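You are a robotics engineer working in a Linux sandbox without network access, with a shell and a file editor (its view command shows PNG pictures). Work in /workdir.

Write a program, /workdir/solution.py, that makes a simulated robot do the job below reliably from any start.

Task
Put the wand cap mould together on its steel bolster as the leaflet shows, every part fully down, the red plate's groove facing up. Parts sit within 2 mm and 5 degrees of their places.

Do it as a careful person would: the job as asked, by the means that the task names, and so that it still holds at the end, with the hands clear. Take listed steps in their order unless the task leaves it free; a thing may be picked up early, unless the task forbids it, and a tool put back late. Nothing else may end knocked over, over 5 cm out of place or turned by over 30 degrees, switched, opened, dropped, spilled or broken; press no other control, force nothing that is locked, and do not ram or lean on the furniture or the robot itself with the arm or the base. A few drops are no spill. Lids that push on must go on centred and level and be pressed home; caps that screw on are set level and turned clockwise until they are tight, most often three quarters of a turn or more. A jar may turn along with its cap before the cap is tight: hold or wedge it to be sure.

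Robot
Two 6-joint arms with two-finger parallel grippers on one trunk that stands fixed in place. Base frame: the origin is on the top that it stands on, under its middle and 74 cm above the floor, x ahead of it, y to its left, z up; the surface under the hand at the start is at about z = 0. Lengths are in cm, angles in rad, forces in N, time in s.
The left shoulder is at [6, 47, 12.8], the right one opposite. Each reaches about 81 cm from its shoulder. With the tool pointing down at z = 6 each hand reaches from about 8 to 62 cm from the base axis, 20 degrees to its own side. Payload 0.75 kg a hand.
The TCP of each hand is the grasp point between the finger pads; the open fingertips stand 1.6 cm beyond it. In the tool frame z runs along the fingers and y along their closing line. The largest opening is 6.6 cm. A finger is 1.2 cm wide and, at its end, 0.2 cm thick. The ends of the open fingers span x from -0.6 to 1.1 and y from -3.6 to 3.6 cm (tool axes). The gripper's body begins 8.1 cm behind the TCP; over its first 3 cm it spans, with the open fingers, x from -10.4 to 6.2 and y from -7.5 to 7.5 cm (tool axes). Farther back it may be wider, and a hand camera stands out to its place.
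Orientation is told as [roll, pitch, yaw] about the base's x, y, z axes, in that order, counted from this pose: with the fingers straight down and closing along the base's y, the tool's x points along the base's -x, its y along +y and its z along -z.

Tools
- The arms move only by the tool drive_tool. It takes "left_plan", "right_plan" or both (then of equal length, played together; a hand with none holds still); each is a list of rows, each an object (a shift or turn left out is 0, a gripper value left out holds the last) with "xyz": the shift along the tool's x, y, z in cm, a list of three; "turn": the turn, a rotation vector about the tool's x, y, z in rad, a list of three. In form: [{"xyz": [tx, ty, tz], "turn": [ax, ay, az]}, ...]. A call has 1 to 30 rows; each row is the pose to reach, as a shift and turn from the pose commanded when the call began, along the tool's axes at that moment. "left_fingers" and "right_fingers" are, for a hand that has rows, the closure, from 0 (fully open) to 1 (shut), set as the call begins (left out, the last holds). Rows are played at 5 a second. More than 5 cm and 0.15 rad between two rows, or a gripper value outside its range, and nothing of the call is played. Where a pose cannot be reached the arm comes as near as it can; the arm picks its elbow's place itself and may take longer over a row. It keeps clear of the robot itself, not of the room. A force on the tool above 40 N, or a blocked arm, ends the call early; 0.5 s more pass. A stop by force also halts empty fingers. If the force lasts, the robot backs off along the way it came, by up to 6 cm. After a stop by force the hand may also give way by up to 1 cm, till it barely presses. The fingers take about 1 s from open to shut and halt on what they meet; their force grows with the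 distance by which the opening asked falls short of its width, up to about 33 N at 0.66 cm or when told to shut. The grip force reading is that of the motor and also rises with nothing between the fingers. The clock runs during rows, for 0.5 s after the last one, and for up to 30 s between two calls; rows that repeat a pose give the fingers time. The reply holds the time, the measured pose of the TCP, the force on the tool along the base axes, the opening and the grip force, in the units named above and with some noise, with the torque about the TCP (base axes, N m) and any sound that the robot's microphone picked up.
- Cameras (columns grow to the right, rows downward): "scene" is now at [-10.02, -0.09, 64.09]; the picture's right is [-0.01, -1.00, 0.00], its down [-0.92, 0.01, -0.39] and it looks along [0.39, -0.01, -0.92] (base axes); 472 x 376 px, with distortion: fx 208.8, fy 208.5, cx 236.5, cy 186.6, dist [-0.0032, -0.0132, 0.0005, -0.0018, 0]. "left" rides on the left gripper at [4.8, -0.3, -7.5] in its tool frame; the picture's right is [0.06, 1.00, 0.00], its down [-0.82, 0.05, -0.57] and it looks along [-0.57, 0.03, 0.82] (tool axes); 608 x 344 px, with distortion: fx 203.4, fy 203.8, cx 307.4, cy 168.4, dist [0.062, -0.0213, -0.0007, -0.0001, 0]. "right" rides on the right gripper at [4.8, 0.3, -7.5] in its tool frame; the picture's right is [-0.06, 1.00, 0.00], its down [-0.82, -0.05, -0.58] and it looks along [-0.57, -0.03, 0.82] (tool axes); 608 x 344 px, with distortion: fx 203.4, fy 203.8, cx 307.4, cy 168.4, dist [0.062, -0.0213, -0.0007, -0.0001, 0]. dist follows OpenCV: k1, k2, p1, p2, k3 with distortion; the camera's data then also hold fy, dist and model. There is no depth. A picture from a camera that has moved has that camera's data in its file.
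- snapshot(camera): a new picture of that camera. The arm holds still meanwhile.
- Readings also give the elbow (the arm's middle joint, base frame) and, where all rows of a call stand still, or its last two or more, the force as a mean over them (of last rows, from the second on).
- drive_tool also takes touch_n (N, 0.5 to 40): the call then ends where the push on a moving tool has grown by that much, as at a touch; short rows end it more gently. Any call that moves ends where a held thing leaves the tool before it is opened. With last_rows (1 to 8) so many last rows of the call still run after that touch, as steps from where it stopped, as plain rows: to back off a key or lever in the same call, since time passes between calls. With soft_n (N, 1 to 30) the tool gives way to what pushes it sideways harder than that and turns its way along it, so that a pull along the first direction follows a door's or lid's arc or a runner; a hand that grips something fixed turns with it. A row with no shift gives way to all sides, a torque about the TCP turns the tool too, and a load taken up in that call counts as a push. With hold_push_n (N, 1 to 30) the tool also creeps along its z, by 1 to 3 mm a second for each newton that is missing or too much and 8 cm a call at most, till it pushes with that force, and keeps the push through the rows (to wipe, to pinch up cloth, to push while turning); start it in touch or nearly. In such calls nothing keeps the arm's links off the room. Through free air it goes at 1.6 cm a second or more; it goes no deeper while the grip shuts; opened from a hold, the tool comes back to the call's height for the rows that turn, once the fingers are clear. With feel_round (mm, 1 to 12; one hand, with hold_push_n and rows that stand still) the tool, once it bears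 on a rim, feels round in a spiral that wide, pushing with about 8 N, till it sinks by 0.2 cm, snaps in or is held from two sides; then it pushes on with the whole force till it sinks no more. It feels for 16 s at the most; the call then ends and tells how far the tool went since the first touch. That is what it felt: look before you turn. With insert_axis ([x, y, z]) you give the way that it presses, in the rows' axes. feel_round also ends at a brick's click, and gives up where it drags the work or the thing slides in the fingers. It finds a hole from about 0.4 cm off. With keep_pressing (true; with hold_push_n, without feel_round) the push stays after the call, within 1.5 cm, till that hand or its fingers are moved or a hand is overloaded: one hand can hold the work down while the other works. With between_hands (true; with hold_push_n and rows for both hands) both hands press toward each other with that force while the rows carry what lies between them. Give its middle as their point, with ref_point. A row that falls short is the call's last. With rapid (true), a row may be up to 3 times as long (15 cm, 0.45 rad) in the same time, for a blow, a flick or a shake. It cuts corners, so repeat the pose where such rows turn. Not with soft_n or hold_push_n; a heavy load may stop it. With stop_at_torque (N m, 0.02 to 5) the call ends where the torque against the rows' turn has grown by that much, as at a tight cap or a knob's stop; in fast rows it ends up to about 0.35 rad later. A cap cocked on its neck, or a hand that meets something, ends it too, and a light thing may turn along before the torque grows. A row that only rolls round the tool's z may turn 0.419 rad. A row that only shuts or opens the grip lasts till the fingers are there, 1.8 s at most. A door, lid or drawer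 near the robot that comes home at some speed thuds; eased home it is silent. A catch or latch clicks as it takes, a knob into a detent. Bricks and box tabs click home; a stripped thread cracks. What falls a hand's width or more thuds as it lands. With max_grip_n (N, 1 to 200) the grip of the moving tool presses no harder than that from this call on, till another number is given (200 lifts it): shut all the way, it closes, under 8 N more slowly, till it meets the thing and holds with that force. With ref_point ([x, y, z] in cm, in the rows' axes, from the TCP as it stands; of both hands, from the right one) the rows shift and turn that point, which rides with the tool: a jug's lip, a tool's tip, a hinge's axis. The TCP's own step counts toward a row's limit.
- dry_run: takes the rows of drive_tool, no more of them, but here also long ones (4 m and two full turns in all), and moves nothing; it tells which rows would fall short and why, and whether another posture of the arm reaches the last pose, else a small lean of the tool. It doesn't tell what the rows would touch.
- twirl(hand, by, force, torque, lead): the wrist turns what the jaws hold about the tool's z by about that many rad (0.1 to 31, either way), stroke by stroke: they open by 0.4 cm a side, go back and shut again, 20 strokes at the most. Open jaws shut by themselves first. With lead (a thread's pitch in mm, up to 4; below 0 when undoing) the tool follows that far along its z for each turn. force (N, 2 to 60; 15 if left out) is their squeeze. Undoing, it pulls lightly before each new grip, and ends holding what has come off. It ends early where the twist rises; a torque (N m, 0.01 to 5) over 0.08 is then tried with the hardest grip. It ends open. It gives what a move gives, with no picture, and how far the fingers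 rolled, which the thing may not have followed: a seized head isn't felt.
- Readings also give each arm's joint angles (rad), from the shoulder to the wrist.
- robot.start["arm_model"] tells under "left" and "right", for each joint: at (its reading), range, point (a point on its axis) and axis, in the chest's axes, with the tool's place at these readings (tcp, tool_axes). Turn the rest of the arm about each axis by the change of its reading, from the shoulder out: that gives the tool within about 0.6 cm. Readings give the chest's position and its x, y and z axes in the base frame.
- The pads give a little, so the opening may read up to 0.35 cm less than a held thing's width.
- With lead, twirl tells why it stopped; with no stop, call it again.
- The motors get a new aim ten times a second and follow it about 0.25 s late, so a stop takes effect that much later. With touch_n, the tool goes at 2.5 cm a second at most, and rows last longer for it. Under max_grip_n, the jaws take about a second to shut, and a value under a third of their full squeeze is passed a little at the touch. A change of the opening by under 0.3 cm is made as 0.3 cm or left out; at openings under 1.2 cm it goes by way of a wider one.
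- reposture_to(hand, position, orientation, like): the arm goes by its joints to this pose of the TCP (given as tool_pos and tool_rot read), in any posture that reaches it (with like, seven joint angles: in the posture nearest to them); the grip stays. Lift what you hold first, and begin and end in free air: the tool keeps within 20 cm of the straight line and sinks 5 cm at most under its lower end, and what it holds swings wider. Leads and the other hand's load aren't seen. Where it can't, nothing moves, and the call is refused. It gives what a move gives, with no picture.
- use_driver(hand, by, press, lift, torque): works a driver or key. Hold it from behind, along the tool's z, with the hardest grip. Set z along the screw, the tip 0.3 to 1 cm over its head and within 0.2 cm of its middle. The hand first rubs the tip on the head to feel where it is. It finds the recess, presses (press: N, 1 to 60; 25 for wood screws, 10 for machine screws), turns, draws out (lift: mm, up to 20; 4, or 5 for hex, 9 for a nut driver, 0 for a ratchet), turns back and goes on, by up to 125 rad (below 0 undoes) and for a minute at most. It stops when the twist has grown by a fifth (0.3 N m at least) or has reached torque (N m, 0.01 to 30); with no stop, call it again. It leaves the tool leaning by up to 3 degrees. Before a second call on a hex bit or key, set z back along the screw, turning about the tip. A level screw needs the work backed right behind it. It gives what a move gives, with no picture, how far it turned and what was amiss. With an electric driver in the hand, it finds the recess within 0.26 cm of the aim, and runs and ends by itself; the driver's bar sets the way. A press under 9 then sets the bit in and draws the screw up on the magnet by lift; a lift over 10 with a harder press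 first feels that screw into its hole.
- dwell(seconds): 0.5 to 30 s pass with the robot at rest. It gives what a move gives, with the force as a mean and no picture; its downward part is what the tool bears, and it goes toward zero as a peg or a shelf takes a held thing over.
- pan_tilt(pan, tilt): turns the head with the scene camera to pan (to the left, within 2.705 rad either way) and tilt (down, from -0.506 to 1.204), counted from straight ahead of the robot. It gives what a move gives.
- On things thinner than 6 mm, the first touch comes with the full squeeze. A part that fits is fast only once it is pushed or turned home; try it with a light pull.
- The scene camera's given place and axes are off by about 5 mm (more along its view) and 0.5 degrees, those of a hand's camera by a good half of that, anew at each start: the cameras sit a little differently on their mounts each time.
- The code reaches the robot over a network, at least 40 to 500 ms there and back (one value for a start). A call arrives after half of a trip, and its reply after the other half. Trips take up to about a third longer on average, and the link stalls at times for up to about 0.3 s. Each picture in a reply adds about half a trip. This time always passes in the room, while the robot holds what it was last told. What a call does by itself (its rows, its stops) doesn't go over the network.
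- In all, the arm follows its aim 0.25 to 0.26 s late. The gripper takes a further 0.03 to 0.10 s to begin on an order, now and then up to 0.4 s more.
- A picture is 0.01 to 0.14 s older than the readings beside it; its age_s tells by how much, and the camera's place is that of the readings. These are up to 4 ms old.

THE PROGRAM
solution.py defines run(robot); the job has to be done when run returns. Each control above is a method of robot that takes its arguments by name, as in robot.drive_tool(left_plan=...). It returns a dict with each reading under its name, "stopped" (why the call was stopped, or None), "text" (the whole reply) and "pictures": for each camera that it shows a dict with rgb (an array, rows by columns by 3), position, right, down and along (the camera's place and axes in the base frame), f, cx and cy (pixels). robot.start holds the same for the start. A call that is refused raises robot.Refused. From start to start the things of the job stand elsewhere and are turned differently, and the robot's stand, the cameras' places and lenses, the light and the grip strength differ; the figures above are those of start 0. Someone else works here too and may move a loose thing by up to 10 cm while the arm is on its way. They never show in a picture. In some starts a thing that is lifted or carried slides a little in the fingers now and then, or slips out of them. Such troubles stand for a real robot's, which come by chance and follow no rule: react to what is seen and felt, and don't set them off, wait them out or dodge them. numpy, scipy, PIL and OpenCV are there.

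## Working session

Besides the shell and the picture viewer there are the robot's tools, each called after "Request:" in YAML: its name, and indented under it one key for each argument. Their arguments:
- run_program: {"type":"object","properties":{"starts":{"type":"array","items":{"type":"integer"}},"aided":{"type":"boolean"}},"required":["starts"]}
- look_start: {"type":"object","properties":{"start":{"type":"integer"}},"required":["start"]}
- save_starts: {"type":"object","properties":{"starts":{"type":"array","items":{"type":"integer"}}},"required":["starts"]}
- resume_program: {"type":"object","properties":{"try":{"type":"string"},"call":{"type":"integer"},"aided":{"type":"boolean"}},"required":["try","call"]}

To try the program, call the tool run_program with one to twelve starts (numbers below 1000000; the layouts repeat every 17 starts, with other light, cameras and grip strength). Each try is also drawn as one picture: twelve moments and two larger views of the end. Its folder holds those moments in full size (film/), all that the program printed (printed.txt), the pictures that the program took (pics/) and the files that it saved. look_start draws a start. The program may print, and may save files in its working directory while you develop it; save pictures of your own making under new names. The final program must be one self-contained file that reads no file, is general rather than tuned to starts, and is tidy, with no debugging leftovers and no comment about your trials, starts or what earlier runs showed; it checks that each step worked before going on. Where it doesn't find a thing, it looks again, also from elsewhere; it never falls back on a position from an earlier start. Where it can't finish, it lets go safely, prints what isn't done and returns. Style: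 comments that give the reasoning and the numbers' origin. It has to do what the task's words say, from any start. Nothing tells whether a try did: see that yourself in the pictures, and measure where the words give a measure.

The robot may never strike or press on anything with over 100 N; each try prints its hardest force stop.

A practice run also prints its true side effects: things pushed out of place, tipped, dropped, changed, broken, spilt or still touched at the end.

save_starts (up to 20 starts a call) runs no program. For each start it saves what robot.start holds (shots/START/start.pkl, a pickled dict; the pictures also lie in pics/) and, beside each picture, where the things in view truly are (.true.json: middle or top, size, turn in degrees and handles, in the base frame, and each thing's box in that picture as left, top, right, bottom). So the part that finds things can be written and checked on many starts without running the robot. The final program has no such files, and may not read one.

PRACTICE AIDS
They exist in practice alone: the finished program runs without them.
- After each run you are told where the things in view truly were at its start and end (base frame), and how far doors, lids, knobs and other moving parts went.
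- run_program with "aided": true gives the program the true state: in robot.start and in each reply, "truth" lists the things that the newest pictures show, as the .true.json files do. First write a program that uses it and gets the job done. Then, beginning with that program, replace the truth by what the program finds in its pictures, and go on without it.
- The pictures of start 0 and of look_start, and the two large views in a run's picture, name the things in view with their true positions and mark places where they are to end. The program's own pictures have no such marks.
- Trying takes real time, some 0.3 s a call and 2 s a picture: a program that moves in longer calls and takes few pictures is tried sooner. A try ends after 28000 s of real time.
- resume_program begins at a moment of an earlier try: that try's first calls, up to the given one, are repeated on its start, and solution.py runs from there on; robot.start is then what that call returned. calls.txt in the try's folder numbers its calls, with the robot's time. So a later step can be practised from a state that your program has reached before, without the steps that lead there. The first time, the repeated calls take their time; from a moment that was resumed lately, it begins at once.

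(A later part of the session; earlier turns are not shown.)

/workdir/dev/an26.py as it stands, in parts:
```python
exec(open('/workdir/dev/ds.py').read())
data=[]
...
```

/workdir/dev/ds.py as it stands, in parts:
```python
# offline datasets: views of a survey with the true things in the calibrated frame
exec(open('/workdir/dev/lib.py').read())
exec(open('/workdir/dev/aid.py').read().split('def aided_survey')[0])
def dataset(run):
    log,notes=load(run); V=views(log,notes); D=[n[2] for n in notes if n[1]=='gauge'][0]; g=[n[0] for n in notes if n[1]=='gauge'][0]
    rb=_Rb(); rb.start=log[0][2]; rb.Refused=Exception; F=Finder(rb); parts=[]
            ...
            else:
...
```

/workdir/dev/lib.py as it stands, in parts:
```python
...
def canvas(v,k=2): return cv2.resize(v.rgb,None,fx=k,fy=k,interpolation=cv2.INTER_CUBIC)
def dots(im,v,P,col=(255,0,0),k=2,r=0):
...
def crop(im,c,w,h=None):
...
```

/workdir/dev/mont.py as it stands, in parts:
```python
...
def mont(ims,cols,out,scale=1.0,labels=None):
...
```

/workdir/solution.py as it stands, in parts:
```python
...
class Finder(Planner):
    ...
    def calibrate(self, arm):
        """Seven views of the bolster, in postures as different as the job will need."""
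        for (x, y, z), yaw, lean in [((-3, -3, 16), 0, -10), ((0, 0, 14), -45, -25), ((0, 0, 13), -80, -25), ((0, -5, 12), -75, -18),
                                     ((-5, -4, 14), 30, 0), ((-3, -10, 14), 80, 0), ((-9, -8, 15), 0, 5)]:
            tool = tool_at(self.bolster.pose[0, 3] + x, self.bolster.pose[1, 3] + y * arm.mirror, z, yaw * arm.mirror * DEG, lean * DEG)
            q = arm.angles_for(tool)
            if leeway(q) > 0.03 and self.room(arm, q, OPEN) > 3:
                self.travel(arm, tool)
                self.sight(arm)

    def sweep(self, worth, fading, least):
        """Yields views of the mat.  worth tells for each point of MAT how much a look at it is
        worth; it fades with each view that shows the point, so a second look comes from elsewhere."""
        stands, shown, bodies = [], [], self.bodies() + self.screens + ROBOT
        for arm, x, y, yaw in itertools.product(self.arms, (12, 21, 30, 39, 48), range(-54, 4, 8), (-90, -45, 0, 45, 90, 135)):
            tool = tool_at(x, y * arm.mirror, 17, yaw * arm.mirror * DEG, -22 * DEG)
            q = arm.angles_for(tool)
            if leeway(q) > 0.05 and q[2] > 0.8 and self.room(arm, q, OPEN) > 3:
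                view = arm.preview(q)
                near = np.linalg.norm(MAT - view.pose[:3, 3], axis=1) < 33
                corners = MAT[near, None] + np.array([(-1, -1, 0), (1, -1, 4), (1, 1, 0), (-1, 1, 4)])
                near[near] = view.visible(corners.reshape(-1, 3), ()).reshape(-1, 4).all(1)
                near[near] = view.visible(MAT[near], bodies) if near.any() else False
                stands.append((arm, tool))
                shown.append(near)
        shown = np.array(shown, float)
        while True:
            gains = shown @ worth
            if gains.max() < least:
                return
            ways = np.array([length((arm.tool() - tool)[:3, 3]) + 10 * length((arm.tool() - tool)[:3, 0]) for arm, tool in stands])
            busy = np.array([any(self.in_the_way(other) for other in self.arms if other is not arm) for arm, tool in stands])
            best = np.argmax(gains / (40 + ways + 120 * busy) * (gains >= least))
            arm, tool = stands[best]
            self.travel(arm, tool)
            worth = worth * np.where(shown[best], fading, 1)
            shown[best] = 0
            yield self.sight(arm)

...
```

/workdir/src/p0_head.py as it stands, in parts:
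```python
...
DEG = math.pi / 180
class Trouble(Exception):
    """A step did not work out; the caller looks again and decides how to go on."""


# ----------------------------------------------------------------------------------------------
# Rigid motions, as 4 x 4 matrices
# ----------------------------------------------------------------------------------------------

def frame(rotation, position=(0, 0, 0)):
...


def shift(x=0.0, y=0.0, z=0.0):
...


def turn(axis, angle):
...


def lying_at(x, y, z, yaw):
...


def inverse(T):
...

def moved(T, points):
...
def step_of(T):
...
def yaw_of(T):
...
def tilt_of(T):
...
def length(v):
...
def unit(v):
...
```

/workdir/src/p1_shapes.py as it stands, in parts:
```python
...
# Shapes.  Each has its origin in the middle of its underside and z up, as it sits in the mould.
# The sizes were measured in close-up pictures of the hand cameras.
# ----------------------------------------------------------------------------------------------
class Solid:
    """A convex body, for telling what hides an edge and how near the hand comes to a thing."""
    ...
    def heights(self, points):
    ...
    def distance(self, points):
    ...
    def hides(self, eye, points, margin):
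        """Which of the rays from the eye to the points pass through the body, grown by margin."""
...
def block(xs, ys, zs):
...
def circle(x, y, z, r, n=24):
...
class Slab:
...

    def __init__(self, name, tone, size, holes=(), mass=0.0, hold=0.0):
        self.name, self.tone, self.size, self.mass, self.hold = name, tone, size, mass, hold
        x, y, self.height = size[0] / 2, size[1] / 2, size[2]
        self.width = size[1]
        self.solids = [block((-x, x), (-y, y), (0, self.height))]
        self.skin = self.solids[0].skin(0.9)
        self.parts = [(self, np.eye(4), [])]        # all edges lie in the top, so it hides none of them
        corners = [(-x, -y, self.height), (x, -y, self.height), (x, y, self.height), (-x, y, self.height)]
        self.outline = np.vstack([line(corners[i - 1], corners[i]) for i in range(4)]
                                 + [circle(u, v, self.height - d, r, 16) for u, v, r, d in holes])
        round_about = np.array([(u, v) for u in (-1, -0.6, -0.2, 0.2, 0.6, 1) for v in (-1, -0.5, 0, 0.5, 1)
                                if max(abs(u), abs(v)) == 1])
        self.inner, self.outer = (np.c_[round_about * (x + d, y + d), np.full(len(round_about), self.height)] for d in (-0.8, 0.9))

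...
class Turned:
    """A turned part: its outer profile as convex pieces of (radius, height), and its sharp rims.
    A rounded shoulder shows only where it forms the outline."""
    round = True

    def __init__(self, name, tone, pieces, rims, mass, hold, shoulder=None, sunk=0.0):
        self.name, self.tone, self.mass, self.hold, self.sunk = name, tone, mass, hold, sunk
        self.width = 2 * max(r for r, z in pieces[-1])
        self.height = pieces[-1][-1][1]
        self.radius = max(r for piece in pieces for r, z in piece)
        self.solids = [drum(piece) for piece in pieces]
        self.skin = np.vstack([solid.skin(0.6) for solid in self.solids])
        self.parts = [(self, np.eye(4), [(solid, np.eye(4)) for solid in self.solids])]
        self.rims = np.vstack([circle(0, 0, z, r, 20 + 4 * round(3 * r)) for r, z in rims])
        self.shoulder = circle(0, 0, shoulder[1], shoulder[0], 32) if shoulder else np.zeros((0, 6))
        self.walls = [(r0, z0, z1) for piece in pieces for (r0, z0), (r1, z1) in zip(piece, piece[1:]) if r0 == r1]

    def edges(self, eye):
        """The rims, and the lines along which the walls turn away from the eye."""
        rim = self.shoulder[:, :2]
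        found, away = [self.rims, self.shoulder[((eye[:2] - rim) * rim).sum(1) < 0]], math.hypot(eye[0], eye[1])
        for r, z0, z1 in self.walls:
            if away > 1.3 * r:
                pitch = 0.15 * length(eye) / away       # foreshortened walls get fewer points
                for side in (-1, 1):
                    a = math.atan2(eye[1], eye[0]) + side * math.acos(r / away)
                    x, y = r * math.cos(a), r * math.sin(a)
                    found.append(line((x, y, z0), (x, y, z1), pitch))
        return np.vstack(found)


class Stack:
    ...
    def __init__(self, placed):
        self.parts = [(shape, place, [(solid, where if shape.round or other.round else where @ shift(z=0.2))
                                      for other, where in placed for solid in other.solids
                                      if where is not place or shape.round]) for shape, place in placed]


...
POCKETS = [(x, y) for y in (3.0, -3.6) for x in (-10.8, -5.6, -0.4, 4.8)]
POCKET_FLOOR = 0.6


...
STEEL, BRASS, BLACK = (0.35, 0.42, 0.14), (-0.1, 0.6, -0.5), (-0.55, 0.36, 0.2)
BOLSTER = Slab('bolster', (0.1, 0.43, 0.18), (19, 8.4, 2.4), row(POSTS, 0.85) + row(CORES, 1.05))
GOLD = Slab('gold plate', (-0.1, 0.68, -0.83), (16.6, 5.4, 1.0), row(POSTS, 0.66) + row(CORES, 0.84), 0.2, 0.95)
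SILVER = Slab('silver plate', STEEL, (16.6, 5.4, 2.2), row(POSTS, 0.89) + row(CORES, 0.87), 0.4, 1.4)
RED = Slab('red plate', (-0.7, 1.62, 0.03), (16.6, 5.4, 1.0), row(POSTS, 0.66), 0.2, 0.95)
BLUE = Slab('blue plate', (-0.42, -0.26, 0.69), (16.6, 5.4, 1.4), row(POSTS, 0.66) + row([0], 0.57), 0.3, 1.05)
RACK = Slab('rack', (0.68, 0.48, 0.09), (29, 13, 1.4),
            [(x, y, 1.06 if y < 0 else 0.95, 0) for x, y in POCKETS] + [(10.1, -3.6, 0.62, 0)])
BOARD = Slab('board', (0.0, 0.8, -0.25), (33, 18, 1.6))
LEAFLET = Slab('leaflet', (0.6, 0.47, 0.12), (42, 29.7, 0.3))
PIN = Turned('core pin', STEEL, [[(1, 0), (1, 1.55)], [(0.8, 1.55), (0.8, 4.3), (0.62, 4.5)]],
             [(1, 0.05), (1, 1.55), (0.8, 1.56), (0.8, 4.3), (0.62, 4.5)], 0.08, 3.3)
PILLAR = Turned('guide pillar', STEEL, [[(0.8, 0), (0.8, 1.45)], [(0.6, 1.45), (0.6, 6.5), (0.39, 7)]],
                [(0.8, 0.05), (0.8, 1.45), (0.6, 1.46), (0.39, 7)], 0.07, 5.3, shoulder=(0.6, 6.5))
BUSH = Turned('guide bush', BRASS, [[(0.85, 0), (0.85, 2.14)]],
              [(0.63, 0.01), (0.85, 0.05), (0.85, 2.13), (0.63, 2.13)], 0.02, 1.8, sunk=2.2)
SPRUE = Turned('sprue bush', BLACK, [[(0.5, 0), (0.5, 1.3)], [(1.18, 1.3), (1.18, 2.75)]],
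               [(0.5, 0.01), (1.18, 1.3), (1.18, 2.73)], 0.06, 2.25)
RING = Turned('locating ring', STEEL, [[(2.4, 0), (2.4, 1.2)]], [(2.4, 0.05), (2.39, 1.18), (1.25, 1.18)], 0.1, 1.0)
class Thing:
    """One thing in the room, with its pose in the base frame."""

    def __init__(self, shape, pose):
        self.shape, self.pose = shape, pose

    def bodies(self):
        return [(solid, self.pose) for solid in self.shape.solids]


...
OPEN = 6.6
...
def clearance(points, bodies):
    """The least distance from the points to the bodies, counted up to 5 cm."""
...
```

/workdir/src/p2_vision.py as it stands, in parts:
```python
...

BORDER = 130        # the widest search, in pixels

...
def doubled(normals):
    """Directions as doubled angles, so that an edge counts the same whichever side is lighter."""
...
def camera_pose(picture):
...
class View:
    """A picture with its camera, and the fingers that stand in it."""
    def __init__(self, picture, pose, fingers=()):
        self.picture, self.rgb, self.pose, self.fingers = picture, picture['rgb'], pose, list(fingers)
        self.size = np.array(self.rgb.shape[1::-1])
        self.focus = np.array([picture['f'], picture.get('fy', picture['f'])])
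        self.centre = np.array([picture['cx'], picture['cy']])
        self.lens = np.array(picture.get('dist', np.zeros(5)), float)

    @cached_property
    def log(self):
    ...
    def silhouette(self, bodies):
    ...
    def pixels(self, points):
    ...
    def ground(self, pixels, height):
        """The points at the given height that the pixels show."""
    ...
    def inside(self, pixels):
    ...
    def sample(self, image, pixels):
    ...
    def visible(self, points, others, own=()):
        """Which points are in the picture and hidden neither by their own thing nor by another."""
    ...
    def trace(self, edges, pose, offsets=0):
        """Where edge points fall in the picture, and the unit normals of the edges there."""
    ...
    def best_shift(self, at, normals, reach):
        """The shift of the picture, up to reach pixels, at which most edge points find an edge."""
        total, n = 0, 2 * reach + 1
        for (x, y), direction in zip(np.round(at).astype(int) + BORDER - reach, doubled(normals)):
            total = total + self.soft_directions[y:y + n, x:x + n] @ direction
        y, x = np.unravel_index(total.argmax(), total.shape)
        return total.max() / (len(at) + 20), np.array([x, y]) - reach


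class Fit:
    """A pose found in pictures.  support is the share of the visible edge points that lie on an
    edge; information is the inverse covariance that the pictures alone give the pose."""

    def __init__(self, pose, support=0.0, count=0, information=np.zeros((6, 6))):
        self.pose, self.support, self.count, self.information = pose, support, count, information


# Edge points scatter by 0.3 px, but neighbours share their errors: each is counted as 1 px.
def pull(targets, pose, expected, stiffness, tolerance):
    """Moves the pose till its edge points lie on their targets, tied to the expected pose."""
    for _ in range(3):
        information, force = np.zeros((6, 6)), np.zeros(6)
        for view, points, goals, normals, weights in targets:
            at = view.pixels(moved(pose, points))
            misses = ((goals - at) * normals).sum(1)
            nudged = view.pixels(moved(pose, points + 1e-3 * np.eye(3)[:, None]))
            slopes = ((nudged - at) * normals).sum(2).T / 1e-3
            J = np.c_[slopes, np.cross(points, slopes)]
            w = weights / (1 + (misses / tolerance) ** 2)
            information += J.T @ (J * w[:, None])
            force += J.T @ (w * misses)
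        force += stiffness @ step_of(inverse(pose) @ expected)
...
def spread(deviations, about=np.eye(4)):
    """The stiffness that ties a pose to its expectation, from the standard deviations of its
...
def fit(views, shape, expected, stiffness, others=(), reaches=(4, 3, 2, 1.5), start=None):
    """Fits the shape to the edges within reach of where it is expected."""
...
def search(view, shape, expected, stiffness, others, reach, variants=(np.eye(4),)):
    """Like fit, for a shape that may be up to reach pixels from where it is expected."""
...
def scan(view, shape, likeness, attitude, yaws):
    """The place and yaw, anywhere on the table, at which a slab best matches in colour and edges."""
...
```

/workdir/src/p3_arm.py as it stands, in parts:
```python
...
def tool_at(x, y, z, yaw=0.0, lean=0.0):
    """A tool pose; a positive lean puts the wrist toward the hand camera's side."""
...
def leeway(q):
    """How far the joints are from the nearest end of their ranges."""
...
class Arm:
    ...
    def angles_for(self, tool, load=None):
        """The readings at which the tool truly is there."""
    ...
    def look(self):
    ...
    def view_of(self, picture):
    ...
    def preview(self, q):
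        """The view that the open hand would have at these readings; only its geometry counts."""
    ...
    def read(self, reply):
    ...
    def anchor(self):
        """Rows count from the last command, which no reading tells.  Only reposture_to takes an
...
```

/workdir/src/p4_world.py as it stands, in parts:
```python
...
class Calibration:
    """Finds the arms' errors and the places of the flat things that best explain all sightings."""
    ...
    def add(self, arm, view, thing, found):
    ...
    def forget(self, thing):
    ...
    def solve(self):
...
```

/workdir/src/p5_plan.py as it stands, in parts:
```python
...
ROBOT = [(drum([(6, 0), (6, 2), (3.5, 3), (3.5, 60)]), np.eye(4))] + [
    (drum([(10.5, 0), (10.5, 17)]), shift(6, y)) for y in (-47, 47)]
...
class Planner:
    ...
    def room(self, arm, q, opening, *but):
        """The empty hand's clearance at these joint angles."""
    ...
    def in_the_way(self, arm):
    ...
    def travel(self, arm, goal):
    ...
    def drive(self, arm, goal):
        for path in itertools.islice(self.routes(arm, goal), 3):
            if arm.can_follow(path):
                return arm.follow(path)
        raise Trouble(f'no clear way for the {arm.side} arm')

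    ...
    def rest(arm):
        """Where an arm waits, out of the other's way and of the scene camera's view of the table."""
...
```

```bash
cd /workdir && python - <<'E'
import re
p='/workdir/src/p1_shapes.py'; s=open(p).read()
s=s.replace('''    def __init__(self, name, tone, size, holes=(), mass=0.0, hold=0.0):
        self.name, self.tone, self.size, self.mass, self.hold = name, tone, size, mass, hold
        x, y, self.height = size[0] / 2, size[1] / 2, size[2]
        self.width = size[1]
        self.solids = [block((-x, x), (-y, y), (0, self.height))]
''','''    def __init__(self, name, tone, size, holes=(), mass=0.0, hold=0.0, rails=()):
        self.name, self.tone, self.mass, self.hold = name, tone, mass, hold
        x, y, self.height = size[0] / 2, size[1] / 2, size[2]
        self.width = size[1]
        self.solids = [block((-x, x), (-y, y), (0, self.height))] + [block((-x, x), ys, (0, RAIL_TOP)) for ys in rails]
''')
s=s.replace('''    A rounded shoulder shows only where it forms the outline."""
    round = True

    def __init__(self, name, tone, pieces, rims, mass, hold, shoulder=None, sunk=0.0):
        self.name, self.tone, self.mass, self.hold, self.sunk = name, tone, mass, hold, sunk
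''','''    A rounded shoulder shows only where it forms the outline.  tilts are the ways in which it can
    rest, in degrees; plain is how well the edges of a picture usually agree with its own."""
    round = True

    def __init__(self, name, tone, pieces, rims, tilts, plain, mass, hold, shoulder=None, sunk=0.0):
        self.name, self.tone, self.plain, self.mass, self.hold, self.sunk = name, tone, plain, mass, hold, sunk
''')
s=s.replace('''if r0 == r1]

    def edges(self, eye):''','''if r0 == r1]
        self.rests = [list(self.attitudes(tilt * DEG)) for tilt in tilts]

    def attitudes(self, tilt):
        """Poses at this tilt, in all directions, with the middle over the origin and the lowest
        point at z = 0; each with that lowest point."""
        pose = turn('y', tilt) @ shift(z=-self.height / 2)
        corners = moved(pose, np.vstack([solid.corners for solid in self.solids]))
        foot = corners[corners[:, 2] < corners[:, 2].min() + 0.1].mean(0)
        count = 1 + int(math.sin(tilt) * max(16, 4.5 * self.height))
        for yaw in np.arange(count) * 2 * math.pi / count:
            lift = lying_at(0, 0, -corners[:, 2].min(), yaw)
            yield lift @ pose, moved(lift, foot)

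    def edges(self, eye):''')
s=s.replace('''        self.parts = [(shape, place, [(solid, where if shape.round or other.round else where @ shift(z=0.2))
                                      for other, where in placed for solid in other.solids
                                      if where is not place or shape.round]) for shape, place in placed]
''','''        self.parts = [(shape, place, [(solid, where) for other, where in placed for solid in other.solids
                                      if where is not place or shape.round]) for shape, place in placed]
''')
s=s.replace("POCKET_FLOOR = 0.6\n","POCKET_FLOOR, RAIL_TOP = 0.6, 1.6                       # in the rack, and on the plates' board\n")
s=s.replace("(33, 18, 1.6))","(33, 18, 0.8), rails=[(-5.9, -4.9), (4.9, 5.9)])")
s=s.replace("(0.8, 4.3), (0.62, 4.5)], 0.08, 3.3)","(0.8, 4.3), (0.62, 4.5)], (0, 94.5), 0.6, 0.08, 3.3)")
s=s.replace("(0.39, 7)], 0.07, 5.3, shoulder","(0.39, 7)], (0, 92.3), 0.56, 0.07, 5.3, shoulder")
s=s.replace("(0.63, 2.13)], 0.02, 1.8, sunk","(0.63, 2.13)], (0, 90), 0.76, 0.02, 1.8, sunk")
s=s.replace("(1.18, 2.73)], 0.06, 2.25)","(1.18, 2.73)], (0, 90, 180), 0.8, 0.06, 2.25)")
s=re.sub(r"RING = Turned.*\n","""RING = Turned('locating ring', STEEL, [[(2.36, 0), (2.36, 1.17)]],
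              [(2.36, 0.05), (2.35, 1.15), (1.24, 1.15)], (0, 16, 32), 0.76, 0.1, 1.0)
KIT = {PILLAR: 2, PIN: 4, GOLD: 1, SILVER: 1, BUSH: 2, RED: 1, BLUE: 1, SPRUE: 1, RING: 1}
""",s)
s=s.replace('''    """One thing in the room, with its pose in the base frame."""

    def __init__(self, shape, pose):
        self.shape, self.pose = shape, pose
''','''    """One thing in the room, with its pose in the base frame; sure once a hand camera has seen it."""

    def __init__(self, shape, pose, sure=True):
        self.shape, self.pose, self.sure = shape, pose, sure

    def middle(self):
        return moved(self.pose, (0, 0, self.shape.height / 2))
''')
open(p,'w').write(s)

p='/workdir/src/p2_vision.py'; s=open(p).read()
s=s.replace("BORDER = 130 ","BORDER = 60  ")
s=s.replace('''        self.lens = np.array(picture.get('dist', np.zeros(5)), float)
''','''        self.lens = np.array(picture.get('dist', np.zeros(5)), float)
        self.explained = np.zeros(self.rgb.shape[:2], np.float32)       # 1 along the edges of known things
''')
s=s.replace('''        return total.max() / (len(at) + 20), np.array([x, y]) - reach
''','''        return total.max() / (len(at) + 20), np.array([x, y]) - reach

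    def knots(self):
        """Pixels round which edges run in all directions, as they do round a small part."""
        field = self.directions * (1 - cv2.dilate(self.silhouette(self.fingers).astype(np.uint8), np.ones((9, 9))))[..., None]
        mixed = cv2.GaussianBlur(np.linalg.norm(field, axis=2), (0, 0), 6) - np.linalg.norm(cv2.GaussianBlur(field, (0, 0), 6), axis=2)
        return np.argwhere((mixed == cv2.dilate(mixed, np.ones((17, 17)))) & (mixed > 0.33))[:, ::-1]

    def agreement(self, shape, pose, others):
        """How well the picture's edges run along those of a turned part: weighted sums, and their
        weights, for its two ends and two sides.  Rims within its outline are faint and count less."""
        edges = self.edges(shape, pose, others)
        if len(edges) < 25:
            return np.zeros((2, 4))
        eye = moved(inverse(pose), self.pose[:3, 3])
        within = np.any([solid.hides(eye, 2 * edges[:, :3] - eye, -0.07) for solid in shape.solids], axis=0)
        at, normals = self.trace(edges, pose)
        foot, top = self.pixels(moved(pose, [(0, 0, 0), (0, 0, shape.height)]))
        outward = normals * np.sign(((at - (foot + top) / 2) * normals).sum(1, keepdims=True))
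        quarters = np.round((np.arctan2(*outward.T) - math.atan2(*(top - foot))) / (math.pi / 2)).astype(int) % 4
        at = at[None] + self.best_shift(at, normals, 4)[1]
        weights = np.where(within, 0.3, 1) * (1 - self.sample(self.explained, at)[0])
        agree = (self.sample(self.directions, at)[0] * doubled(normals)).sum(1)
        return np.array([np.bincount(quarters, weights * agree, 4), np.bincount(quarters, weights, 4)])
''')
open(p,'w').write(s)
E
cat > src/p6_find.py <<'E'


# ----------------------------------------------------------------------------------------------
# Finding things
# ----------------------------------------------------------------------------------------------

MAT = np.array(list(itertools.product(np.arange(0, 57, 2.0), np.arange(-56, 57, 2.0), [1.8])))
SIGHT = 36          # farther off than this, a part is under 12 pixels wide in a hand camera
# The leaflet leans back on a stand, facing the robot; its origin is the middle of its lower edge.
LEAFLET_LEAN = shift(z=0.8) @ turn('x', 59 * DEG) @ shift(y=14.85)
LEAFLET_STAND = Solid([(x, y, z) for x in (-21, 21) for y, z in ((0, 0), (19.2, 0), (19.2, 26.5), (11.6, 26.5))])


def nearness(point, radius):
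    return np.exp(-0.5 * ((MAT[:, :2] - point[:2]) ** 2).sum(1) / radius ** 2)


def is_level(pose):
    return tilt_of(pose) < 1e-4


def loose_fit(shape, pose, play):
    """The stiffness for a part that rests about there, give or take play cm along the table."""
    about = inverse(pose) @ shift(*moved(pose, (0, 0, shape.height / 2)))
    if shape is RING or not shape.round:        # these may lean on something
        return spread([play, play, 0.3, 0.06, 0.06, 0.05], about)
    return spread([play, play, 0.12, 0.006, 0.006, 0.15], about)


class Finder(Planner):
    def __init__(self, robot):
        super().__init__(robot)
        self.robot = robot
        self.calibration = Calibration(self.arms)
        self.bolster = None

    def slabs(self):
        held = [arm.held for arm in self.arms]
        return [thing for thing in self.things if not thing.shape.round and thing not in held]

    def missing(self):
        return [shape for shape in KIT if sum(thing.shape is shape for thing in self.things) < KIT[shape]]

    def lose(self, thing):
        self.things.remove(thing)
        self.calibration.forget(thing)

    def survey(self):
        for arm in self.arms:
            arm.anchor()
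        self.scan_table([LEAFLET, RACK, BOLSTER, RED, GOLD, BLUE, SILVER, BOARD], [0.8])
        self.bolster = next((thing for thing in self.things if thing.shape is BOLSTER), None)
        if self.bolster is None or not self.screens:
            raise Trouble('the bolster and the leaflet were not both found')
        for arm in self.arms[::-1]:
            self.calibrate(arm)
        self.find_missing(np.ones(len(MAT)))

    # The big things

    def scan_table(self, shapes, heights):
        """Finds big things with the scene camera, to about 2 cm; plates at about these heights.
        What it does not find, it looks for again with the head turned."""
        for arm in self.arms:
            if self.in_the_way(arm):
                self.drive(arm, self.rest(arm))
        shapes = list(shapes)
        for pan in (0, 0.4, -0.4):
            if not shapes:
                break
            self.robot.pan_tilt(pan=pan, tilt=1.166)
            picture = self.robot.snapshot(camera='scene')['pictures']['scene']
            note('scene')
            view = View(picture, camera_pose(picture))
            shapes = [shape for shape in shapes if not self.scan_for(view, shape, heights)]

    def scan_for(self, view, shape, heights):
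        likeness = view.likeness(shape.tone)
        # What is known is not looked at again; the board shows only between the plates on it.
        known = [body for thing in self.slabs() if thing.shape is not BOARD for body in thing.bodies()]
        likeness[view.silhouette(known + self.screens)] = 0.5 * (shape is BOARD)
        attitudes = [LEAFLET_LEAN] if shape is LEAFLET else [shift(z=z) for z in (heights if shape.mass else [0])]
        yaws = np.arange(-120, -59, 2) if shape is LEAFLET else np.arange(-180, 180 if shape is RACK else 0, 3)
        score, pose = max((scan(view, shape, likeness, attitude, yaws * DEG) for attitude in attitudes), key=lambda found: found[0])
        note('scan', shape.name, score, pose)
        if score < 0.8:         # true matches score from 0.95 to 1.6
            return False
        pose = fit([view], shape, pose, spread([1, 1, 0.01, 0.001, 0.001, 0.05]), (), (2, 1.5, 1.5)).pose
        if shape is LEAFLET:
            self.screens = [(LEAFLET_STAND, pose @ inverse(LEAFLET_LEAN))]
        else:
            self.things.append(Thing(shape, lying_at(*pose[:2, 3], pose[2, 3] * bool(shape.mass), yaw_of(pose)), sure=False))
        return True

    def sight(self, arm):
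        """Takes a picture, measures the slabs in it, and calibrates the arm by those that lie level."""
        view = arm.look()
        for thing in sorted(self.slabs(), key=lambda t: t is not self.bolster):
            shape, others, count = thing.shape, self.bodies(thing), self.calibration.count(arm)
            stands_firm = shape in (BOLSTER, RACK) or thing.sure and is_level(thing.pose) and shape is not BOARD
            if not stands_firm and (count < 4 or thing.sure) or length((view.pose - thing.pose)[:3, 3]) > SIGHT:
                continue
            if len(view.edges(shape, thing.pose, others)) < 0.4 * len(shape.outline):
                continue
            # The first sighting may be 45 px off, by 6 degrees and 1 cm of the readings.
            rough = count < 3 or not thing.sure
            leans = (0,) if stands_firm else (-7, 0, 7)
            variants = [lying_at(0, 0, z, yaw * DEG) @ turn('y', lean * DEG)
                        for z in (-1, 0, 1) for yaw in (-4, 0, 4) for lean in leans] if rough else [np.eye(4)]
            found = search(view, shape, thing.pose, spread([2, 2, 2, 0.1, 0.1, 0.1]), others, 45 if count < 2 else 22 if rough else 14, variants)
            note('fit', 'cal', shape.name, found.pose, found.support, step_of(inverse(thing.pose) @ found.pose))
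            if found.support > (0.7 if shape is BOARD else 0.85) and found.count > 70:
                thing.sure = True
                if stands_firm:
                    self.calibration.add(arm, view, thing, found)
                    self.calibration.solve()
                    view = arm.view_of(view.picture)
                else:
                    thing.pose = self.settled(found.pose)
        for thing in self.slabs():
            for x, y in view.pixels(moved(thing.pose, view.edges(thing.shape, thing.pose, self.bodies(thing))[:, :3])):
                cv2.circle(view.explained, (round(x), round(y)), 2, 1, -1)
        return view

    @staticmethod
    def settled(pose):
        """A slab that seems to lie about level on the mat or on the board's rails does so exactly."""
        for z in (0, RAIL_TOP):
            if tilt_of(pose) < 2.5 * DEG and abs(pose[2, 3] - z) < 0.5:
                return lying_at(*pose[:2, 3], z, yaw_of(pose))
        return pose

    def calibrate(self, arm):
        """Seven views of the bolster, in postures as different as the job will need."""
        for (x, y, z), yaw, lean in [((-3, -3, 16), 0, -10), ((0, 0, 14), -45, -25), ((0, 0, 13), -80, -25), ((0, -5, 12), -75, -18),
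                                     ((-5, -4, 14), 30, 0), ((-3, -10, 14), 80, 0), ((-9, -8, 15), 0, 5)]:
            tool = tool_at(self.bolster.pose[0, 3] + x, self.bolster.pose[1, 3] + y * arm.mirror, z, yaw * arm.mirror * DEG, lean * DEG)
            q = arm.angles_for(tool)
            if leeway(q) > 0.03 and self.room(arm, q, OPEN) > 3:
                self.travel(arm, tool)
                self.sight(arm)
        if self.calibration.count(arm) < 4:
            raise Trouble(f'the {arm.side} camera does not make out the bolster')

    # The small parts

    def sweep(self, worth):
        """Yields views of the mat.  worth tells for each point of MAT how much a look at it is
        worth; it fades with each view that shows the point, so a second look comes from elsewhere."""
        stands, shown, bodies = [], [], self.bodies() + self.screens + ROBOT
        for arm, x, y, yaw in itertools.product(self.arms, (12, 21, 30, 39, 48), range(-54, 4, 8), (-90, -45, 0, 45, 90, 135)):
            tool = tool_at(x, y * arm.mirror, 17, yaw * arm.mirror * DEG, -22 * DEG)
            q = arm.angles_for(tool)
            if leeway(q) > 0.05 and q[2] > 0.8 and self.room(arm, q, OPEN) > 3:
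                view = arm.preview(q)
                near = np.linalg.norm(MAT - view.pose[:3, 3], axis=1) < SIGHT - 3
                corners = MAT[near, None] + np.array([(-1, -1, 0), (1, -1, 4), (1, 1, 0), (-1, 1, 4)])
                near[near] = view.visible(corners.reshape(-1, 3), ()).reshape(-1, 4).all(1)
                near[near] = view.visible(MAT[near] + (0, 0, 1.5), bodies) if near.any() else False
                stands.append((arm, tool))
                shown.append(near)
        shown = np.array(shown, float)
        while (gains := shown @ worth).max() > 3:
            ways = np.array([length((arm.tool() - tool)[:3, 3]) + 10 * length((arm.tool() - tool)[:3, 0]) for arm, tool in stands])
            busy = np.array([any(self.in_the_way(other) for other in self.arms if other is not arm) for arm, tool in stands])
            best = np.argmax(gains / (40 + ways + 120 * busy))
            arm, tool = stands[best]
            seen, shown[best] = shown[best] > 0, 0
            try:
                self.travel(arm, tool)
            except NoWay:
                continue
            worth[seen] *= 0.12
            yield self.sight(arm)

    def floor(self, shape, foot, upright):
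        """The height on which a part stands whose lowest point is over foot."""
        top = 0.0
        for thing in self.slabs():
            x, y, _ = moved(inverse(thing.pose), foot)
            if thing.shape is RACK and upright and shape.radius < 1.1 and any(math.hypot(x - u, y - v) < 1.6 for u, v in POCKETS):
                return POCKET_FLOOR
            for solid in thing.shape.solids:
                if solid.distance(np.array([x, y, solid.middle[2]])) < 0:
                    top = max(top, moved(thing.pose, (x, y, solid.corners[:, 2].max()))[2])
        return top

    def resting(self, view, pixel, shape, attitude, foot):
        """The pose of a part that rests in this attitude with its middle at the pixel."""
        middle, floor = moved(attitude, (0, 0, shape.height / 2))[2], RAIL_TOP
        for _ in range(2):
            floor = self.floor(shape, view.ground(pixel, floor + middle)[0] + foot, is_level(attitude))
        return shift(*view.ground(pixel, floor + middle)[0, :2], floor) @ attitude

    def guesses(self, view):
        """The missing parts that the view may show: at each knot of edges that has a part's tone,
        the best pose for each way in which the part can rest."""
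        knots = view.knots()
        points = view.ground(knots, 1.5)
        known = view.silhouette([body for thing in self.things if thing.shape.round for body in thing.bodies()] + self.screens + ROBOT)
        knots = knots[(np.linalg.norm(points - view.pose[:3, 3], axis=1) < SIGHT) & ~known[knots[:, 1], knots[:, 0]]
                      & (np.abs(points[:, :2] - (28, 0)) < (34, 60)).all(1)]
        found = []
        for shape in (shape for shape in self.missing() if shape.round):
            like = cv2.dilate(cv2.blur(view.likeness(shape.tone), (3, 3)), np.ones((21, 21)))
            for knot, attitudes in itertools.product(knots[like[knots[:, 1], knots[:, 0]] > 0.25], shape.rests):
                best = 0.24, None, None
                place = self.resting(view, knot, shape, *attitudes[0]) @ inverse(attitudes[0][0])
                for attitude in attitudes:
                    edges = view.edges(shape, place @ attitude[0], ())[::2]
                    if len(edges) > 12:
                        score, offset = view.best_shift(*view.trace(edges, place @ attitude[0]), 14)
                        best = max(best, (score, attitude, offset), key=lambda option: option[0])
                if best[1] is not None:
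                    pose = self.resting(view, knot + best[2], shape, *best[1])
                    found.append((shape, search(view, shape, pose, loose_fit(shape, pose, 1), (), 3).pose))
        return found

    def merit(self, shape, pose, views, *but):
        """How well the views show such a part there, and how many of them have it in sight.
        A true part gets about 1; holes, hoses and their plugs stay under 0.7."""
        others = self.bodies(*but) + self.screens + ROBOT
        shares = [view.agreement(shape, pose, others) for view in views if length((view.pose - pose)[:3, 3]) < SIGHT + 2]
        sums, weights = sum(shares, np.zeros((2, 4)))
        return (sums / (weights + 4)).mean() / shape.plain, sum(share[1].sum() > 15 for share in shares)

    def choose(self, guesses, album, worth, views_needed):
        """Takes the best guesses that enough views bear out, asks for another view where one
        is lacking, and returns the guesses that are worth keeping."""
        rated = [(*self.merit(shape, pose, album), shape, pose) for shape, pose in guesses if shape in self.missing()]
        kept = []
        for merit, count, shape, pose in sorted(rated, key=lambda guess: -guess[0]):
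            thing = Thing(shape, pose)
            near = [other for other in self.things if other.shape.round and length(other.middle() - thing.middle()) < 5]
            if merit < 0.6 or shape not in self.missing() or clearance(moved(pose, shape.skin), [b for t in near for b in t.bodies()]) < -0.2:
                continue
            note('guess', shape.name, pose, merit, count)
            if merit > 0.78 and count >= views_needed:
                self.things.append(thing)
            else:
                kept.append((shape, pose))
                if merit > 0.7 and count < 3:
                    np.maximum(worth, 8 * nearness(thing.middle(), 1.5), out=worth)
        return kept

    def find_missing(self, worth):
        """Sweeps the mat with the hand cameras till every part of the kit is known and measured."""
        plates = [shape for shape in self.missing() if not shape.round]
        if plates:
            self.scan_table(plates, [0.8, 3.5, 6.5])
        album, guesses = [], []
        for view in self.sweep(worth):
            album = album[-24:] + [view]
            guesses = self.choose(guesses + self.guesses(view), album, worth, 2)
            doubtful = [thing for thing in self.things if thing.shape in KIT and not thing.sure]
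            if not doubtful and not any(shape.round for shape in self.missing()):
                return
            for thing in doubtful:
                np.maximum(worth, 0.5 * nearness(thing.middle(), 5), out=worth)
        self.choose(guesses, album, worth, 1)
E
python - <<'E'
p='/workdir/src/p0_head.py'; s=open(p).read()
s=s.replace('''decides how to go on."""
''','''decides how to go on."""


class NoWay(Trouble):
    """No clear way was found for an arm, which therefore has not moved."""
''')
open(p,'w').write(s)
p='/workdir/src/p5_plan.py'; s=open(p).read()
s=s.replace("raise Trouble(f'no clear way","raise NoWay(f'no clear way")
open(p,'w').write(s)
E
cat > dev/an27.py <<'E'
# offline test of guesses/choose on the recorded sweeps
exec(open('/workdir/dev/ds.py').read())
for run in sys.argv[1:]:
    F,V,parts,_=dataset(run); t0=time.process_time(); album=[]; guesses=[]; worth=np.ones(len(MAT)); merits={}
    def note(*a):
        if a[0]=='guess': merits[id(a[2])]=a[3:]
    for k,view in V.items():
        for thing in F.slabs():
            for x, y in view.pixels(moved(thing.pose, view.edges(thing.shape, thing.pose, F.bodies(thing))[:, :3])): cv2.circle(view.explained, (round(x), round(y)), 2, 1, -1)
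        album.append(view); guesses=F.choose(guesses+F.guesses(view),album,worth,2)
        if not F.missing(): break
    F.choose(guesses,album,worth,1); out=[]
    for t in F.things:
        if t.shape.round:
            d,tl=min((length(c-t.middle()),tl) for s,c,tl in parts if s is t.shape)
            out.append('%s d%.1f t%.0f/%d m%.2f/%d>%.2f'%(t.shape.name.split()[-1][:4],d,tilt_of(t.pose)/DEG,tl,*merits[id(t.pose)],F.merit(t.shape,t.pose,V.values(),t)[0]))
    print(run,len(album),'/',len(V),'views %.0fs'%(time.process_time()-t0),'missing',[s.name for s in F.missing()],'\n   '+' | '.join(out),flush=True)
E
export OMP_NUM_THREADS=1; (python dev/an27.py 016_start28 016_start22 016_start24 & python dev/an27.py 016_start26 016_start29 016_start30; wait)
```

```text
016_start26 4 / 17 views 11s missing [] 
   pill d11.8 t0/0 m1.09/2>0.19 | pill d11.7 t0/0 m1.08/2>0.48 | pin d0.1 t0/0 m1.08/2>0.00 | pin d0.1 t0/0 m1.07/2>0.00 | bush d0.1 t0/0 m0.92/2>1.03 | pin d0.1 t0/0 m1.05/2>1.06 | pin d0.1 t0/0 m0.98/2>0.98 | ring d0.2 t30/25 m0.91/2>0.98 | bush d0.4 t90/0 m0.81/2>0.69 | bush d0.1 t0/0 m0.83/2>0.93
016_start28 6 / 19 views 14s missing [] 
   pin d0.1 t0/0 m1.02/2>0.00 | pin d0.1 t0/0 m1.02/2>0.00 | pin d0.1 t0/0 m1.01/2>0.80 | pin d0.2 t94/95 m0.91/2>0.96 | bush d0.1 t0/0 m0.80/2>1.02 | bush d0.1 t0/0 m1.01/2>1.12 | bush d0.1 t0/0 m0.92/2>1.02 | pill d0.0 t0/0 m0.86/2>0.00 | pill d0.0 t0/0 m0.86/2>0.00 | ring d0.2 t36/34 m0.93/3>0.94
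016_start29 11 / 18 views 14s missing [] 
   pill d0.1 t0/0 m1.01/2>0.00 | pill d0.1 t0/0 m1.00/2>0.00 | pin d0.2 t0/0 m0.95/2>0.00 | pin d0.2 t0/0 m0.95/2>0.00 | bush d0.2 t0/0 m0.86/2>1.02 | pin d0.3 t95/95 m0.91/2>0.00 | pin d0.3 t95/95 m0.91/2>0.00 | bush d0.1 t0/0 m0.86/3>0.00 | bush d0.1 t0/0 m0.86/3>0.00 | ring d0.1 t1/0 m1.15/2>1.16
016_start22 14 / 14 views 23s missing ['locating ring'] 
   pin d0.4 t0/0 m0.82/2>1.02 | pin d0.4 t0/0 m1.03/2>0.83 | pin d0.3 t0/0 m1.02/2>0.00 | pin d0.3 t0/0 m1.02/2>0.00 | bush d0.3 t0/0 m0.78/2>0.91 | pill d23.1 t0/0 m0.80/2>0.62 | pill d0.2 t0/0 m0.96/2>1.00 | bush d0.1 t0/0 m1.00/2>1.00 | bush d0.5 t0/0 m0.95/2>0.95
016_start30 6 / 20 views 13s missing [] 
   bush d0.6 t0/0 m0.94/2>1.07 | bush d0.2 t0/0 m0.85/2>0.96 | ring d0.4 t1/0 m0.82/3>0.87 | pin d0.5 t0/0 m1.10/2>0.00 | pin d0.5 t0/0 m1.10/2>0.00 | bush d0.7 t0/0 m1.08/2>1.14 | pin d0.6 t0/0 m1.08/2>0.00 | pill d0.1 t0/0 m0.92/2>0.00 | pill d0.1 t0/0 m0.91/2>0.00 | pin d0.1 t0/0 m0.94/2>1.01
016_start24 15 / 16 views 19s missing [] 
   pill d0.2 t0/0 m1.00/2>0.00 | pill d0.2 t0/0 m0.95/2>0.00 | bush d0.1 t0/0 m0.87/3>0.00 | bush d0.1 t0/0 m0.87/3>0.00 | pin d0.2 t0/0 m0.84/2>0.00 | pin d0.2 t0/0 m0.83/2>0.00 | ring d0.2 t12/10 m1.09/2>1.14 | bush d0.3 t0/0 m0.92/2>0.98 | pin d0.3 t0/0 m1.07/2>1.08 | pin d0.1 t0/0 m0.95/2>0.95
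```

```bash
cd /workdir && python - <<'E'
p='/workdir/src/p6_find.py'; s=open(p).read()
old=s[s.index("            near = [other for other in self.things if other.shape.round"):s.index("            note('guess'")]
s=s.replace(old,'''            axis = moved(pose, np.outer((0.2, 0.5, 0.8), (0, 0, shape.height)))
            taken = clearance(axis, [body for other in self.things if other.shape.round for body in other.bodies()]) < 0.3
            if merit < 0.6 or taken or shape not in self.missing():
                continue
''')
open(p,'w').write(s)
E
sed -i "s/t.shape.name.split()\[-1\]\[:4\],d,/t.shape.name[-10:-7]+t.shape.name[-3:],d,/" dev/an27.py
export OMP_NUM_THREADS=1; (python dev/an27.py 016_start28 016_start22 016_start24 & python dev/an27.py 016_start26 016_start29 016_start30; wait)
```

```text
016_start26 17 / 17 views 18s missing ['core pin'] 
   idelar d11.8 t0/0 m1.09/2>0.72 | cpin d0.1 t0/0 m1.08/2>1.01 | sprush d0.1 t0/0 m0.92/2>1.03 | cpin d0.1 t0/0 m1.05/2>1.06 | cpin d0.1 t0/0 m0.98/2>0.98 | atiing d0.2 t30/25 m0.91/2>0.98 | guiush d0.4 t90/0 m0.81/2>0.69 | guiush d0.1 t0/0 m0.83/2>0.94 | idelar d0.1 t0/0 m1.07/2>1.08
016_start28 6 / 19 views 19s missing [] 
   cpin d0.1 t0/0 m1.02/2>1.07 | cpin d0.2 t94/95 m0.91/2>0.96 | cpin d0.1 t0/0 m0.91/2>1.01 | guiush d0.1 t0/0 m0.80/2>1.02 | guiush d0.1 t0/0 m1.01/2>1.12 | sprush d0.1 t0/0 m0.92/2>1.02 | idelar d0.0 t0/0 m0.86/2>1.00 | cpin d0.2 t0/0 m1.05/3>1.05 | atiing d0.2 t36/34 m0.93/3>0.94 | idelar d0.1 t0/0 m0.92/2>0.99
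016_start22 14 / 14 views 23s missing ['locating ring'] 
   cpin d0.4 t0/0 m0.82/2>1.02 | cpin d0.4 t0/0 m1.03/2>1.05 | cpin d0.2 t0/0 m0.99/2>1.00 | guiush d0.3 t0/0 m0.78/2>0.91 | cpin d0.4 t0/0 m0.97/2>1.02 | idelar d0.2 t0/0 m0.96/2>1.00 | guiush d0.1 t0/0 m1.00/2>1.00 | idelar d0.3 t0/0 m0.87/2>0.96 | sprush d0.5 t0/0 m0.95/2>0.95
016_start29 18 / 18 views 29s missing [] 
   idelar d0.1 t0/0 m1.01/2>0.96 | cpin d0.2 t0/0 m0.95/2>1.10 | sprush d0.2 t0/0 m0.86/2>1.02 | idelar d0.2 t0/0 m0.94/2>0.87 | cpin d0.3 t95/95 m0.91/2>0.93 | guiush d0.1 t0/0 m0.86/3>0.97 | cpin d0.3 t0/0 m1.05/2>1.10 | cpin d0.1 t0/0 m0.95/2>1.06 | atiing d0.1 t1/0 m1.15/2>1.16 | guiush d0.2 t0/0 m0.93/1>0.93
016_start30 14 / 20 views 25s missing [] 
   sprush d0.6 t0/0 m0.94/2>1.07 | guiush d0.2 t0/0 m0.85/2>0.96 | atiing d0.4 t1/0 m0.82/3>0.87 | cpin d0.5 t0/0 m1.10/2>1.07 | guiush d0.7 t0/0 m1.08/2>1.14 | idelar d0.1 t0/0 m0.92/2>0.97 | idelar d0.1 t0/0 m0.95/2>0.79 | cpin d0.1 t0/0 m0.94/2>1.01 | cpin d0.2 t0/0 m0.96/2>1.04 | cpin d0.4 t0/0 m1.07/2>1.10
016_start24 16 / 16 views 32s missing ['core pin'] 
   idelar d0.2 t0/0 m1.00/2>1.06 | guiush d0.1 t0/0 m0.87/3>0.96 | cpin d0.2 t0/0 m0.84/2>0.89 | atiing d0.2 t12/10 m1.09/2>1.14 | guiush d0.2 t0/0 m1.07/2>1.07 | idelar d0.2 t0/0 m1.04/2>1.04 | sprush d0.3 t0/0 m0.92/2>0.98 | cpin d0.3 t0/0 m1.07/2>1.08 | cpin d0.1 t0/0 m0.95/2>0.95
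```

```bash
cd /workdir && python - <<'E'
p='/workdir/src/p6_find.py'; s=open(p).read()
a=s.index("    def merit("); b=s.index("    def find_missing")
s=s[:a]+'''    def merit(self, shape, pose, views, *but):
        """How well the views show such a part there, and the widest angle between those that have
        it in sight.  A true part gets about 1; holes, hoses and their plugs stay under 0.7."""
        others, total, ways = self.bodies(*but) + self.screens + ROBOT, np.zeros((2, 4)), []
        for view in views:
            if length((view.pose - pose)[:3, 3]) < SIGHT + 2:
                share = view.agreement(shape, pose, others)
                total += share
                if share[1].sum() > 15:
                    ways.append(unit((view.pose - pose)[:3, 3]))
        parallax = math.acos(min([a @ b for a, b in itertools.combinations(ways, 2)] + [1]))
        return (total[0] / (total[1] + 4)).mean() / shape.plain, parallax

    def choose(self, guesses, album, worth, least_parallax):
        """Takes the best guesses that views from different sides bear out, asks for another view
        where one is lacking, and returns the guesses that are worth keeping."""
        rated = [(*self.merit(shape, pose, album), shape, pose) for shape, pose in guesses if shape in self.missing()]
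        kept = []
        for merit, parallax, shape, pose in sorted(rated, key=lambda guess: -guess[0]):
            axis = moved(pose, np.outer((0.2, 0.5, 0.8), (0, 0, shape.height)))
            taken = clearance(axis, [body for other in self.things if other.shape.round for body in other.bodies()]) < 0.3
            if merit < 0.55 or taken or shape not in self.missing():
                continue
            note('guess', shape.name, pose, merit, parallax)
            if merit > 0.78 and parallax >= least_parallax:
                self.things.append(Thing(shape, pose))
            else:
                kept.append((shape, pose))
                if merit > 0.7 and parallax < least_parallax:
                    np.maximum(worth, 8 * nearness(axis[1], 1.5), out=worth)
        return kept

'''+s[b:]
s=s.replace("album, worth, 2)","album, worth, 25 * DEG)").replace("album, worth, 1)","album, worth, 0)")
open(p,'w').write(s)
E
sed -i "s/album,worth,2)/album,worth,25*DEG)/; s/album,worth,1)/album,worth,0)/; s#m%.2f/%d#m%.2f/%.1f#" dev/an27.py
cat >> dev/an27.py <<'E'
    for s,c,tl in parts:
        if not any(t.shape is s and length(t.middle()-c)<1 for t in F.things):
            print('   not found',s.name,c,tl); ims=[]
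            for k,v in V.items():
                if v.inside(v.pixels(c)) and length(c-v.pose[:3,3])<40:
                    im=canvas(v,3)
                    for x,y in v.knots(): cv2.circle(im,(3*x,3*y),3,(255,0,0),-1)
                    for sh,P in F.guesses(v):
                        if length(P[:3,3]-c)<4: dots(im,v,moved(P,v.edges(sh,P,[])[:,:3]),(255,0,255),3); print('     ',k,sh.name,P[:3,3],'%.0f'%(tilt_of(P)/DEG),F.merit(sh,P,[v]),F.merit(sh,P,V.values()))
                    ims.append(crop(im,v.pixels(c)*3,260))
            if ims: mont(ims,6,'nf'+run[-2:])
E
export OMP_NUM_THREADS=1; (python dev/an27.py 016_start28 016_start22 016_start24 & python dev/an27.py 016_start26 016_start29 016_start30; wait)
```

```text
016_start26 17 / 17 views 25s missing [] 
   cpin d0.1 t0/0 m1.05/0.7>1.06 | cpin d0.2 t0/0 m1.04/0.8>1.07 | cpin d0.1 t0/0 m0.98/0.6>0.98 | atiing d0.2 t30/25 m0.91/0.8>0.98 | guiush d0.4 t90/0 m0.81/0.8>0.69 | sprush d0.1 t0/0 m0.97/0.9>1.03 | guiush d0.1 t0/0 m0.83/0.8>0.94 | idelar d0.1 t0/0 m1.07/0.8>1.08 | idelar d0.1 t0/0 m0.86/0.8>1.00 | cpin d0.1 t0/0 m1.01/0.4>1.01
016_start28 14 / 19 views 26s missing [] 
   cpin d0.1 t0/0 m1.02/0.6>1.07 | cpin d0.2 t94/95 m0.91/0.5>0.96 | cpin d0.1 t0/0 m0.91/0.7>1.01 | guiush d0.1 t0/0 m0.80/0.6>1.02 | guiush d0.1 t0/0 m1.01/0.7>1.12 | sprush d0.1 t0/0 m0.92/1.0>1.02 | idelar d0.0 t0/0 m0.86/0.7>1.00 | atiing d0.2 t36/34 m0.93/0.6>0.95 | idelar d0.1 t0/0 m0.92/1.0>0.97 | cpin d0.2 t0/0 m1.06/0.5>1.06
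016_start29 18 / 18 views 31s missing [] 
   idelar d0.1 t0/0 m1.01/0.6>0.96 | cpin d0.2 t0/0 m0.95/0.7>1.10 | sprush d0.2 t0/0 m0.86/0.6>1.02 | idelar d0.2 t0/0 m0.94/1.1>0.87 | cpin d0.3 t95/95 m0.91/0.6>0.93 | guiush d0.1 t0/0 m0.86/1.2>0.97 | cpin d0.3 t0/0 m1.05/0.7>1.10 | cpin d0.1 t0/0 m0.95/0.5>1.06 | atiing d0.2 t2/0 m1.16/0.8>1.16 | guiush d0.2 t0/0 m0.93/0.0>0.93
016_start22 14 / 14 views 41s missing ['locating ring'] 
   cpin d0.4 t0/0 m0.82/0.6>1.02 | cpin d0.4 t0/0 m1.03/0.8>1.05 | cpin d0.2 t0/0 m0.99/0.8>1.00 | guiush d0.3 t0/0 m0.78/0.5>0.91 | cpin d0.4 t0/0 m0.97/0.6>1.02 | idelar d0.2 t0/0 m1.04/1.2>1.04 | idelar d0.3 t0/0 m0.96/1.2>0.96 | guiush d0.1 t0/0 m1.00/0.2>1.00 | sprush d0.5 t0/0 m0.95/0.4>0.95
   not found locating ring [ 42.091 -16.211   1.3  ] 19
      63 locating ring [ 41.949 -16.068   0.52 ] 18 (np.float64(0.6920978146343978), 0.0) (np.float64(0.6920978146343978), 0.0)
      63 locating ring [ 41.95  -16.069   0.52 ] 18 (np.float64(0.6915782250649287), 0.0) (np.float64(0.6915782250649287), 0.0)
      79 locating ring [ 43.077 -16.796  -0.091] 6 (np.float64(0.0), 0.0) (np.float64(0.5901950615179468), 1.132606396662228)
      79 locating ring [ 42.114 -16.301   0.324] 18 (np.float64(0.0), 0.0) (np.float64(0.7661326730108965), 0.0)
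      79 locating ring [ 41.058 -15.751   1.119] 30 (np.float64(0.406711971936511), 0.0) (np.float64(0.5377538636505428), 0.20249130963023243)
016_start24 16 / 16 views 39s missing ['core pin'] 
   idelar d0.2 t0/0 m1.00/0.6>1.06 | guiush d0.1 t0/0 m0.87/1.2>0.96 | cpin d0.2 t0/0 m0.84/0.6>0.89 | idelar d0.2 t0/0 m1.04/0.7>1.04 | sprush d0.3 t0/0 m0.92/0.8>0.98 | atiing d0.2 t13/10 m1.15/0.5>1.15 | cpin d0.3 t0/0 m1.07/1.0>1.08 | cpin d0.1 t0/0 m0.95/0.5>0.95 | guiush d0.2 t0/0 m1.07/0.4>1.07
016_start30 20 / 20 views 52s missing ['guide pillar'] 
   guiush d0.2 t0/0 m0.85/1.3>0.96 | atiing d0.4 t1/0 m0.82/1.3>0.87 | idelar d0.1 t0/0 m0.92/1.0>0.95 | cpin d0.2 t0/0 m0.96/1.0>1.04 | cpin d0.1 t0/0 m1.01/1.2>1.01 | guiush d0.4 t0/0 m1.10/0.8>1.15 | cpin d0.5 t0/0 m1.07/0.8>1.07 | cpin d0.4 t0/0 m1.07/0.6>1.10 | sprush d0.6 t0/0 m1.03/0.8>1.07
   not found core pin [41.956  0.557  2.3  ] 0
   not found guide pillar [26.754 -9.502  4.1  ] 0
      66 guide pillar [26.715 -9.555  0.642] 0 (np.float64(0.9614862197306676), 0.0) (np.float64(0.7056941198355055), 0.502309897559748)
      66 guide pillar [26.715 -9.555  0.641] 0 (np.float64(0.9616218834122647), 0.0) (np.float64(0.7063358477674543), 0.5023044820444981)
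      117 guide pillar [26.746 -9.645  0.535] 0 (np.float64(0.3770297344003135), 0.0) (np.float64(0.6947811547207011), 0.49972306486020585)
      117 guide pillar [28.806 -9.844  2.257] 92 (np.float64(0.26099445213038786), 0.0) (np.float64(0.14830615147121942), 1.2276886204182569)
```

```bash
cd /workdir && cat > dev/an28.py <<'E'
exec(open('/workdir/dev/ds.py').read())
ims=[];lab=[]
for run,sh in(('016_start26',BUSH),('016_start30',PILLAR),('016_start22',RING)):
    F,V,parts,_=dataset(run)
    for s,c,tl in parts:
        if s is sh:
            P=shift(*c)@shift(z=-sh.height/2)
            for k,v in V.items():
                if v.inside(v.pixels(c)) and length(c-v.pose[:3,3])<38:
                    e=v.edges(sh,P,F.bodies()+F.screens+ROBOT)
                    if len(e)<20 and sh is not RING: continue
                    im=canvas(v,3); dots(im,v,moved(P,e[:,:3]),(255,0,255),3)
                    for x,y in v.knots(): cv2.circle(im,(3*x,3*y),3,(255,0,0),-1)
                    ims.append(crop(im,v.pixels(c)*3,220)); lab.append('%s %d %.2f'%(run[-2:],k,F.merit(sh,P,[v])[0]))
mont(ims,8,'a',1,lab)
E
OMP_NUM_THREADS=1 python dev/an28.py
```

```text
(no output)
```

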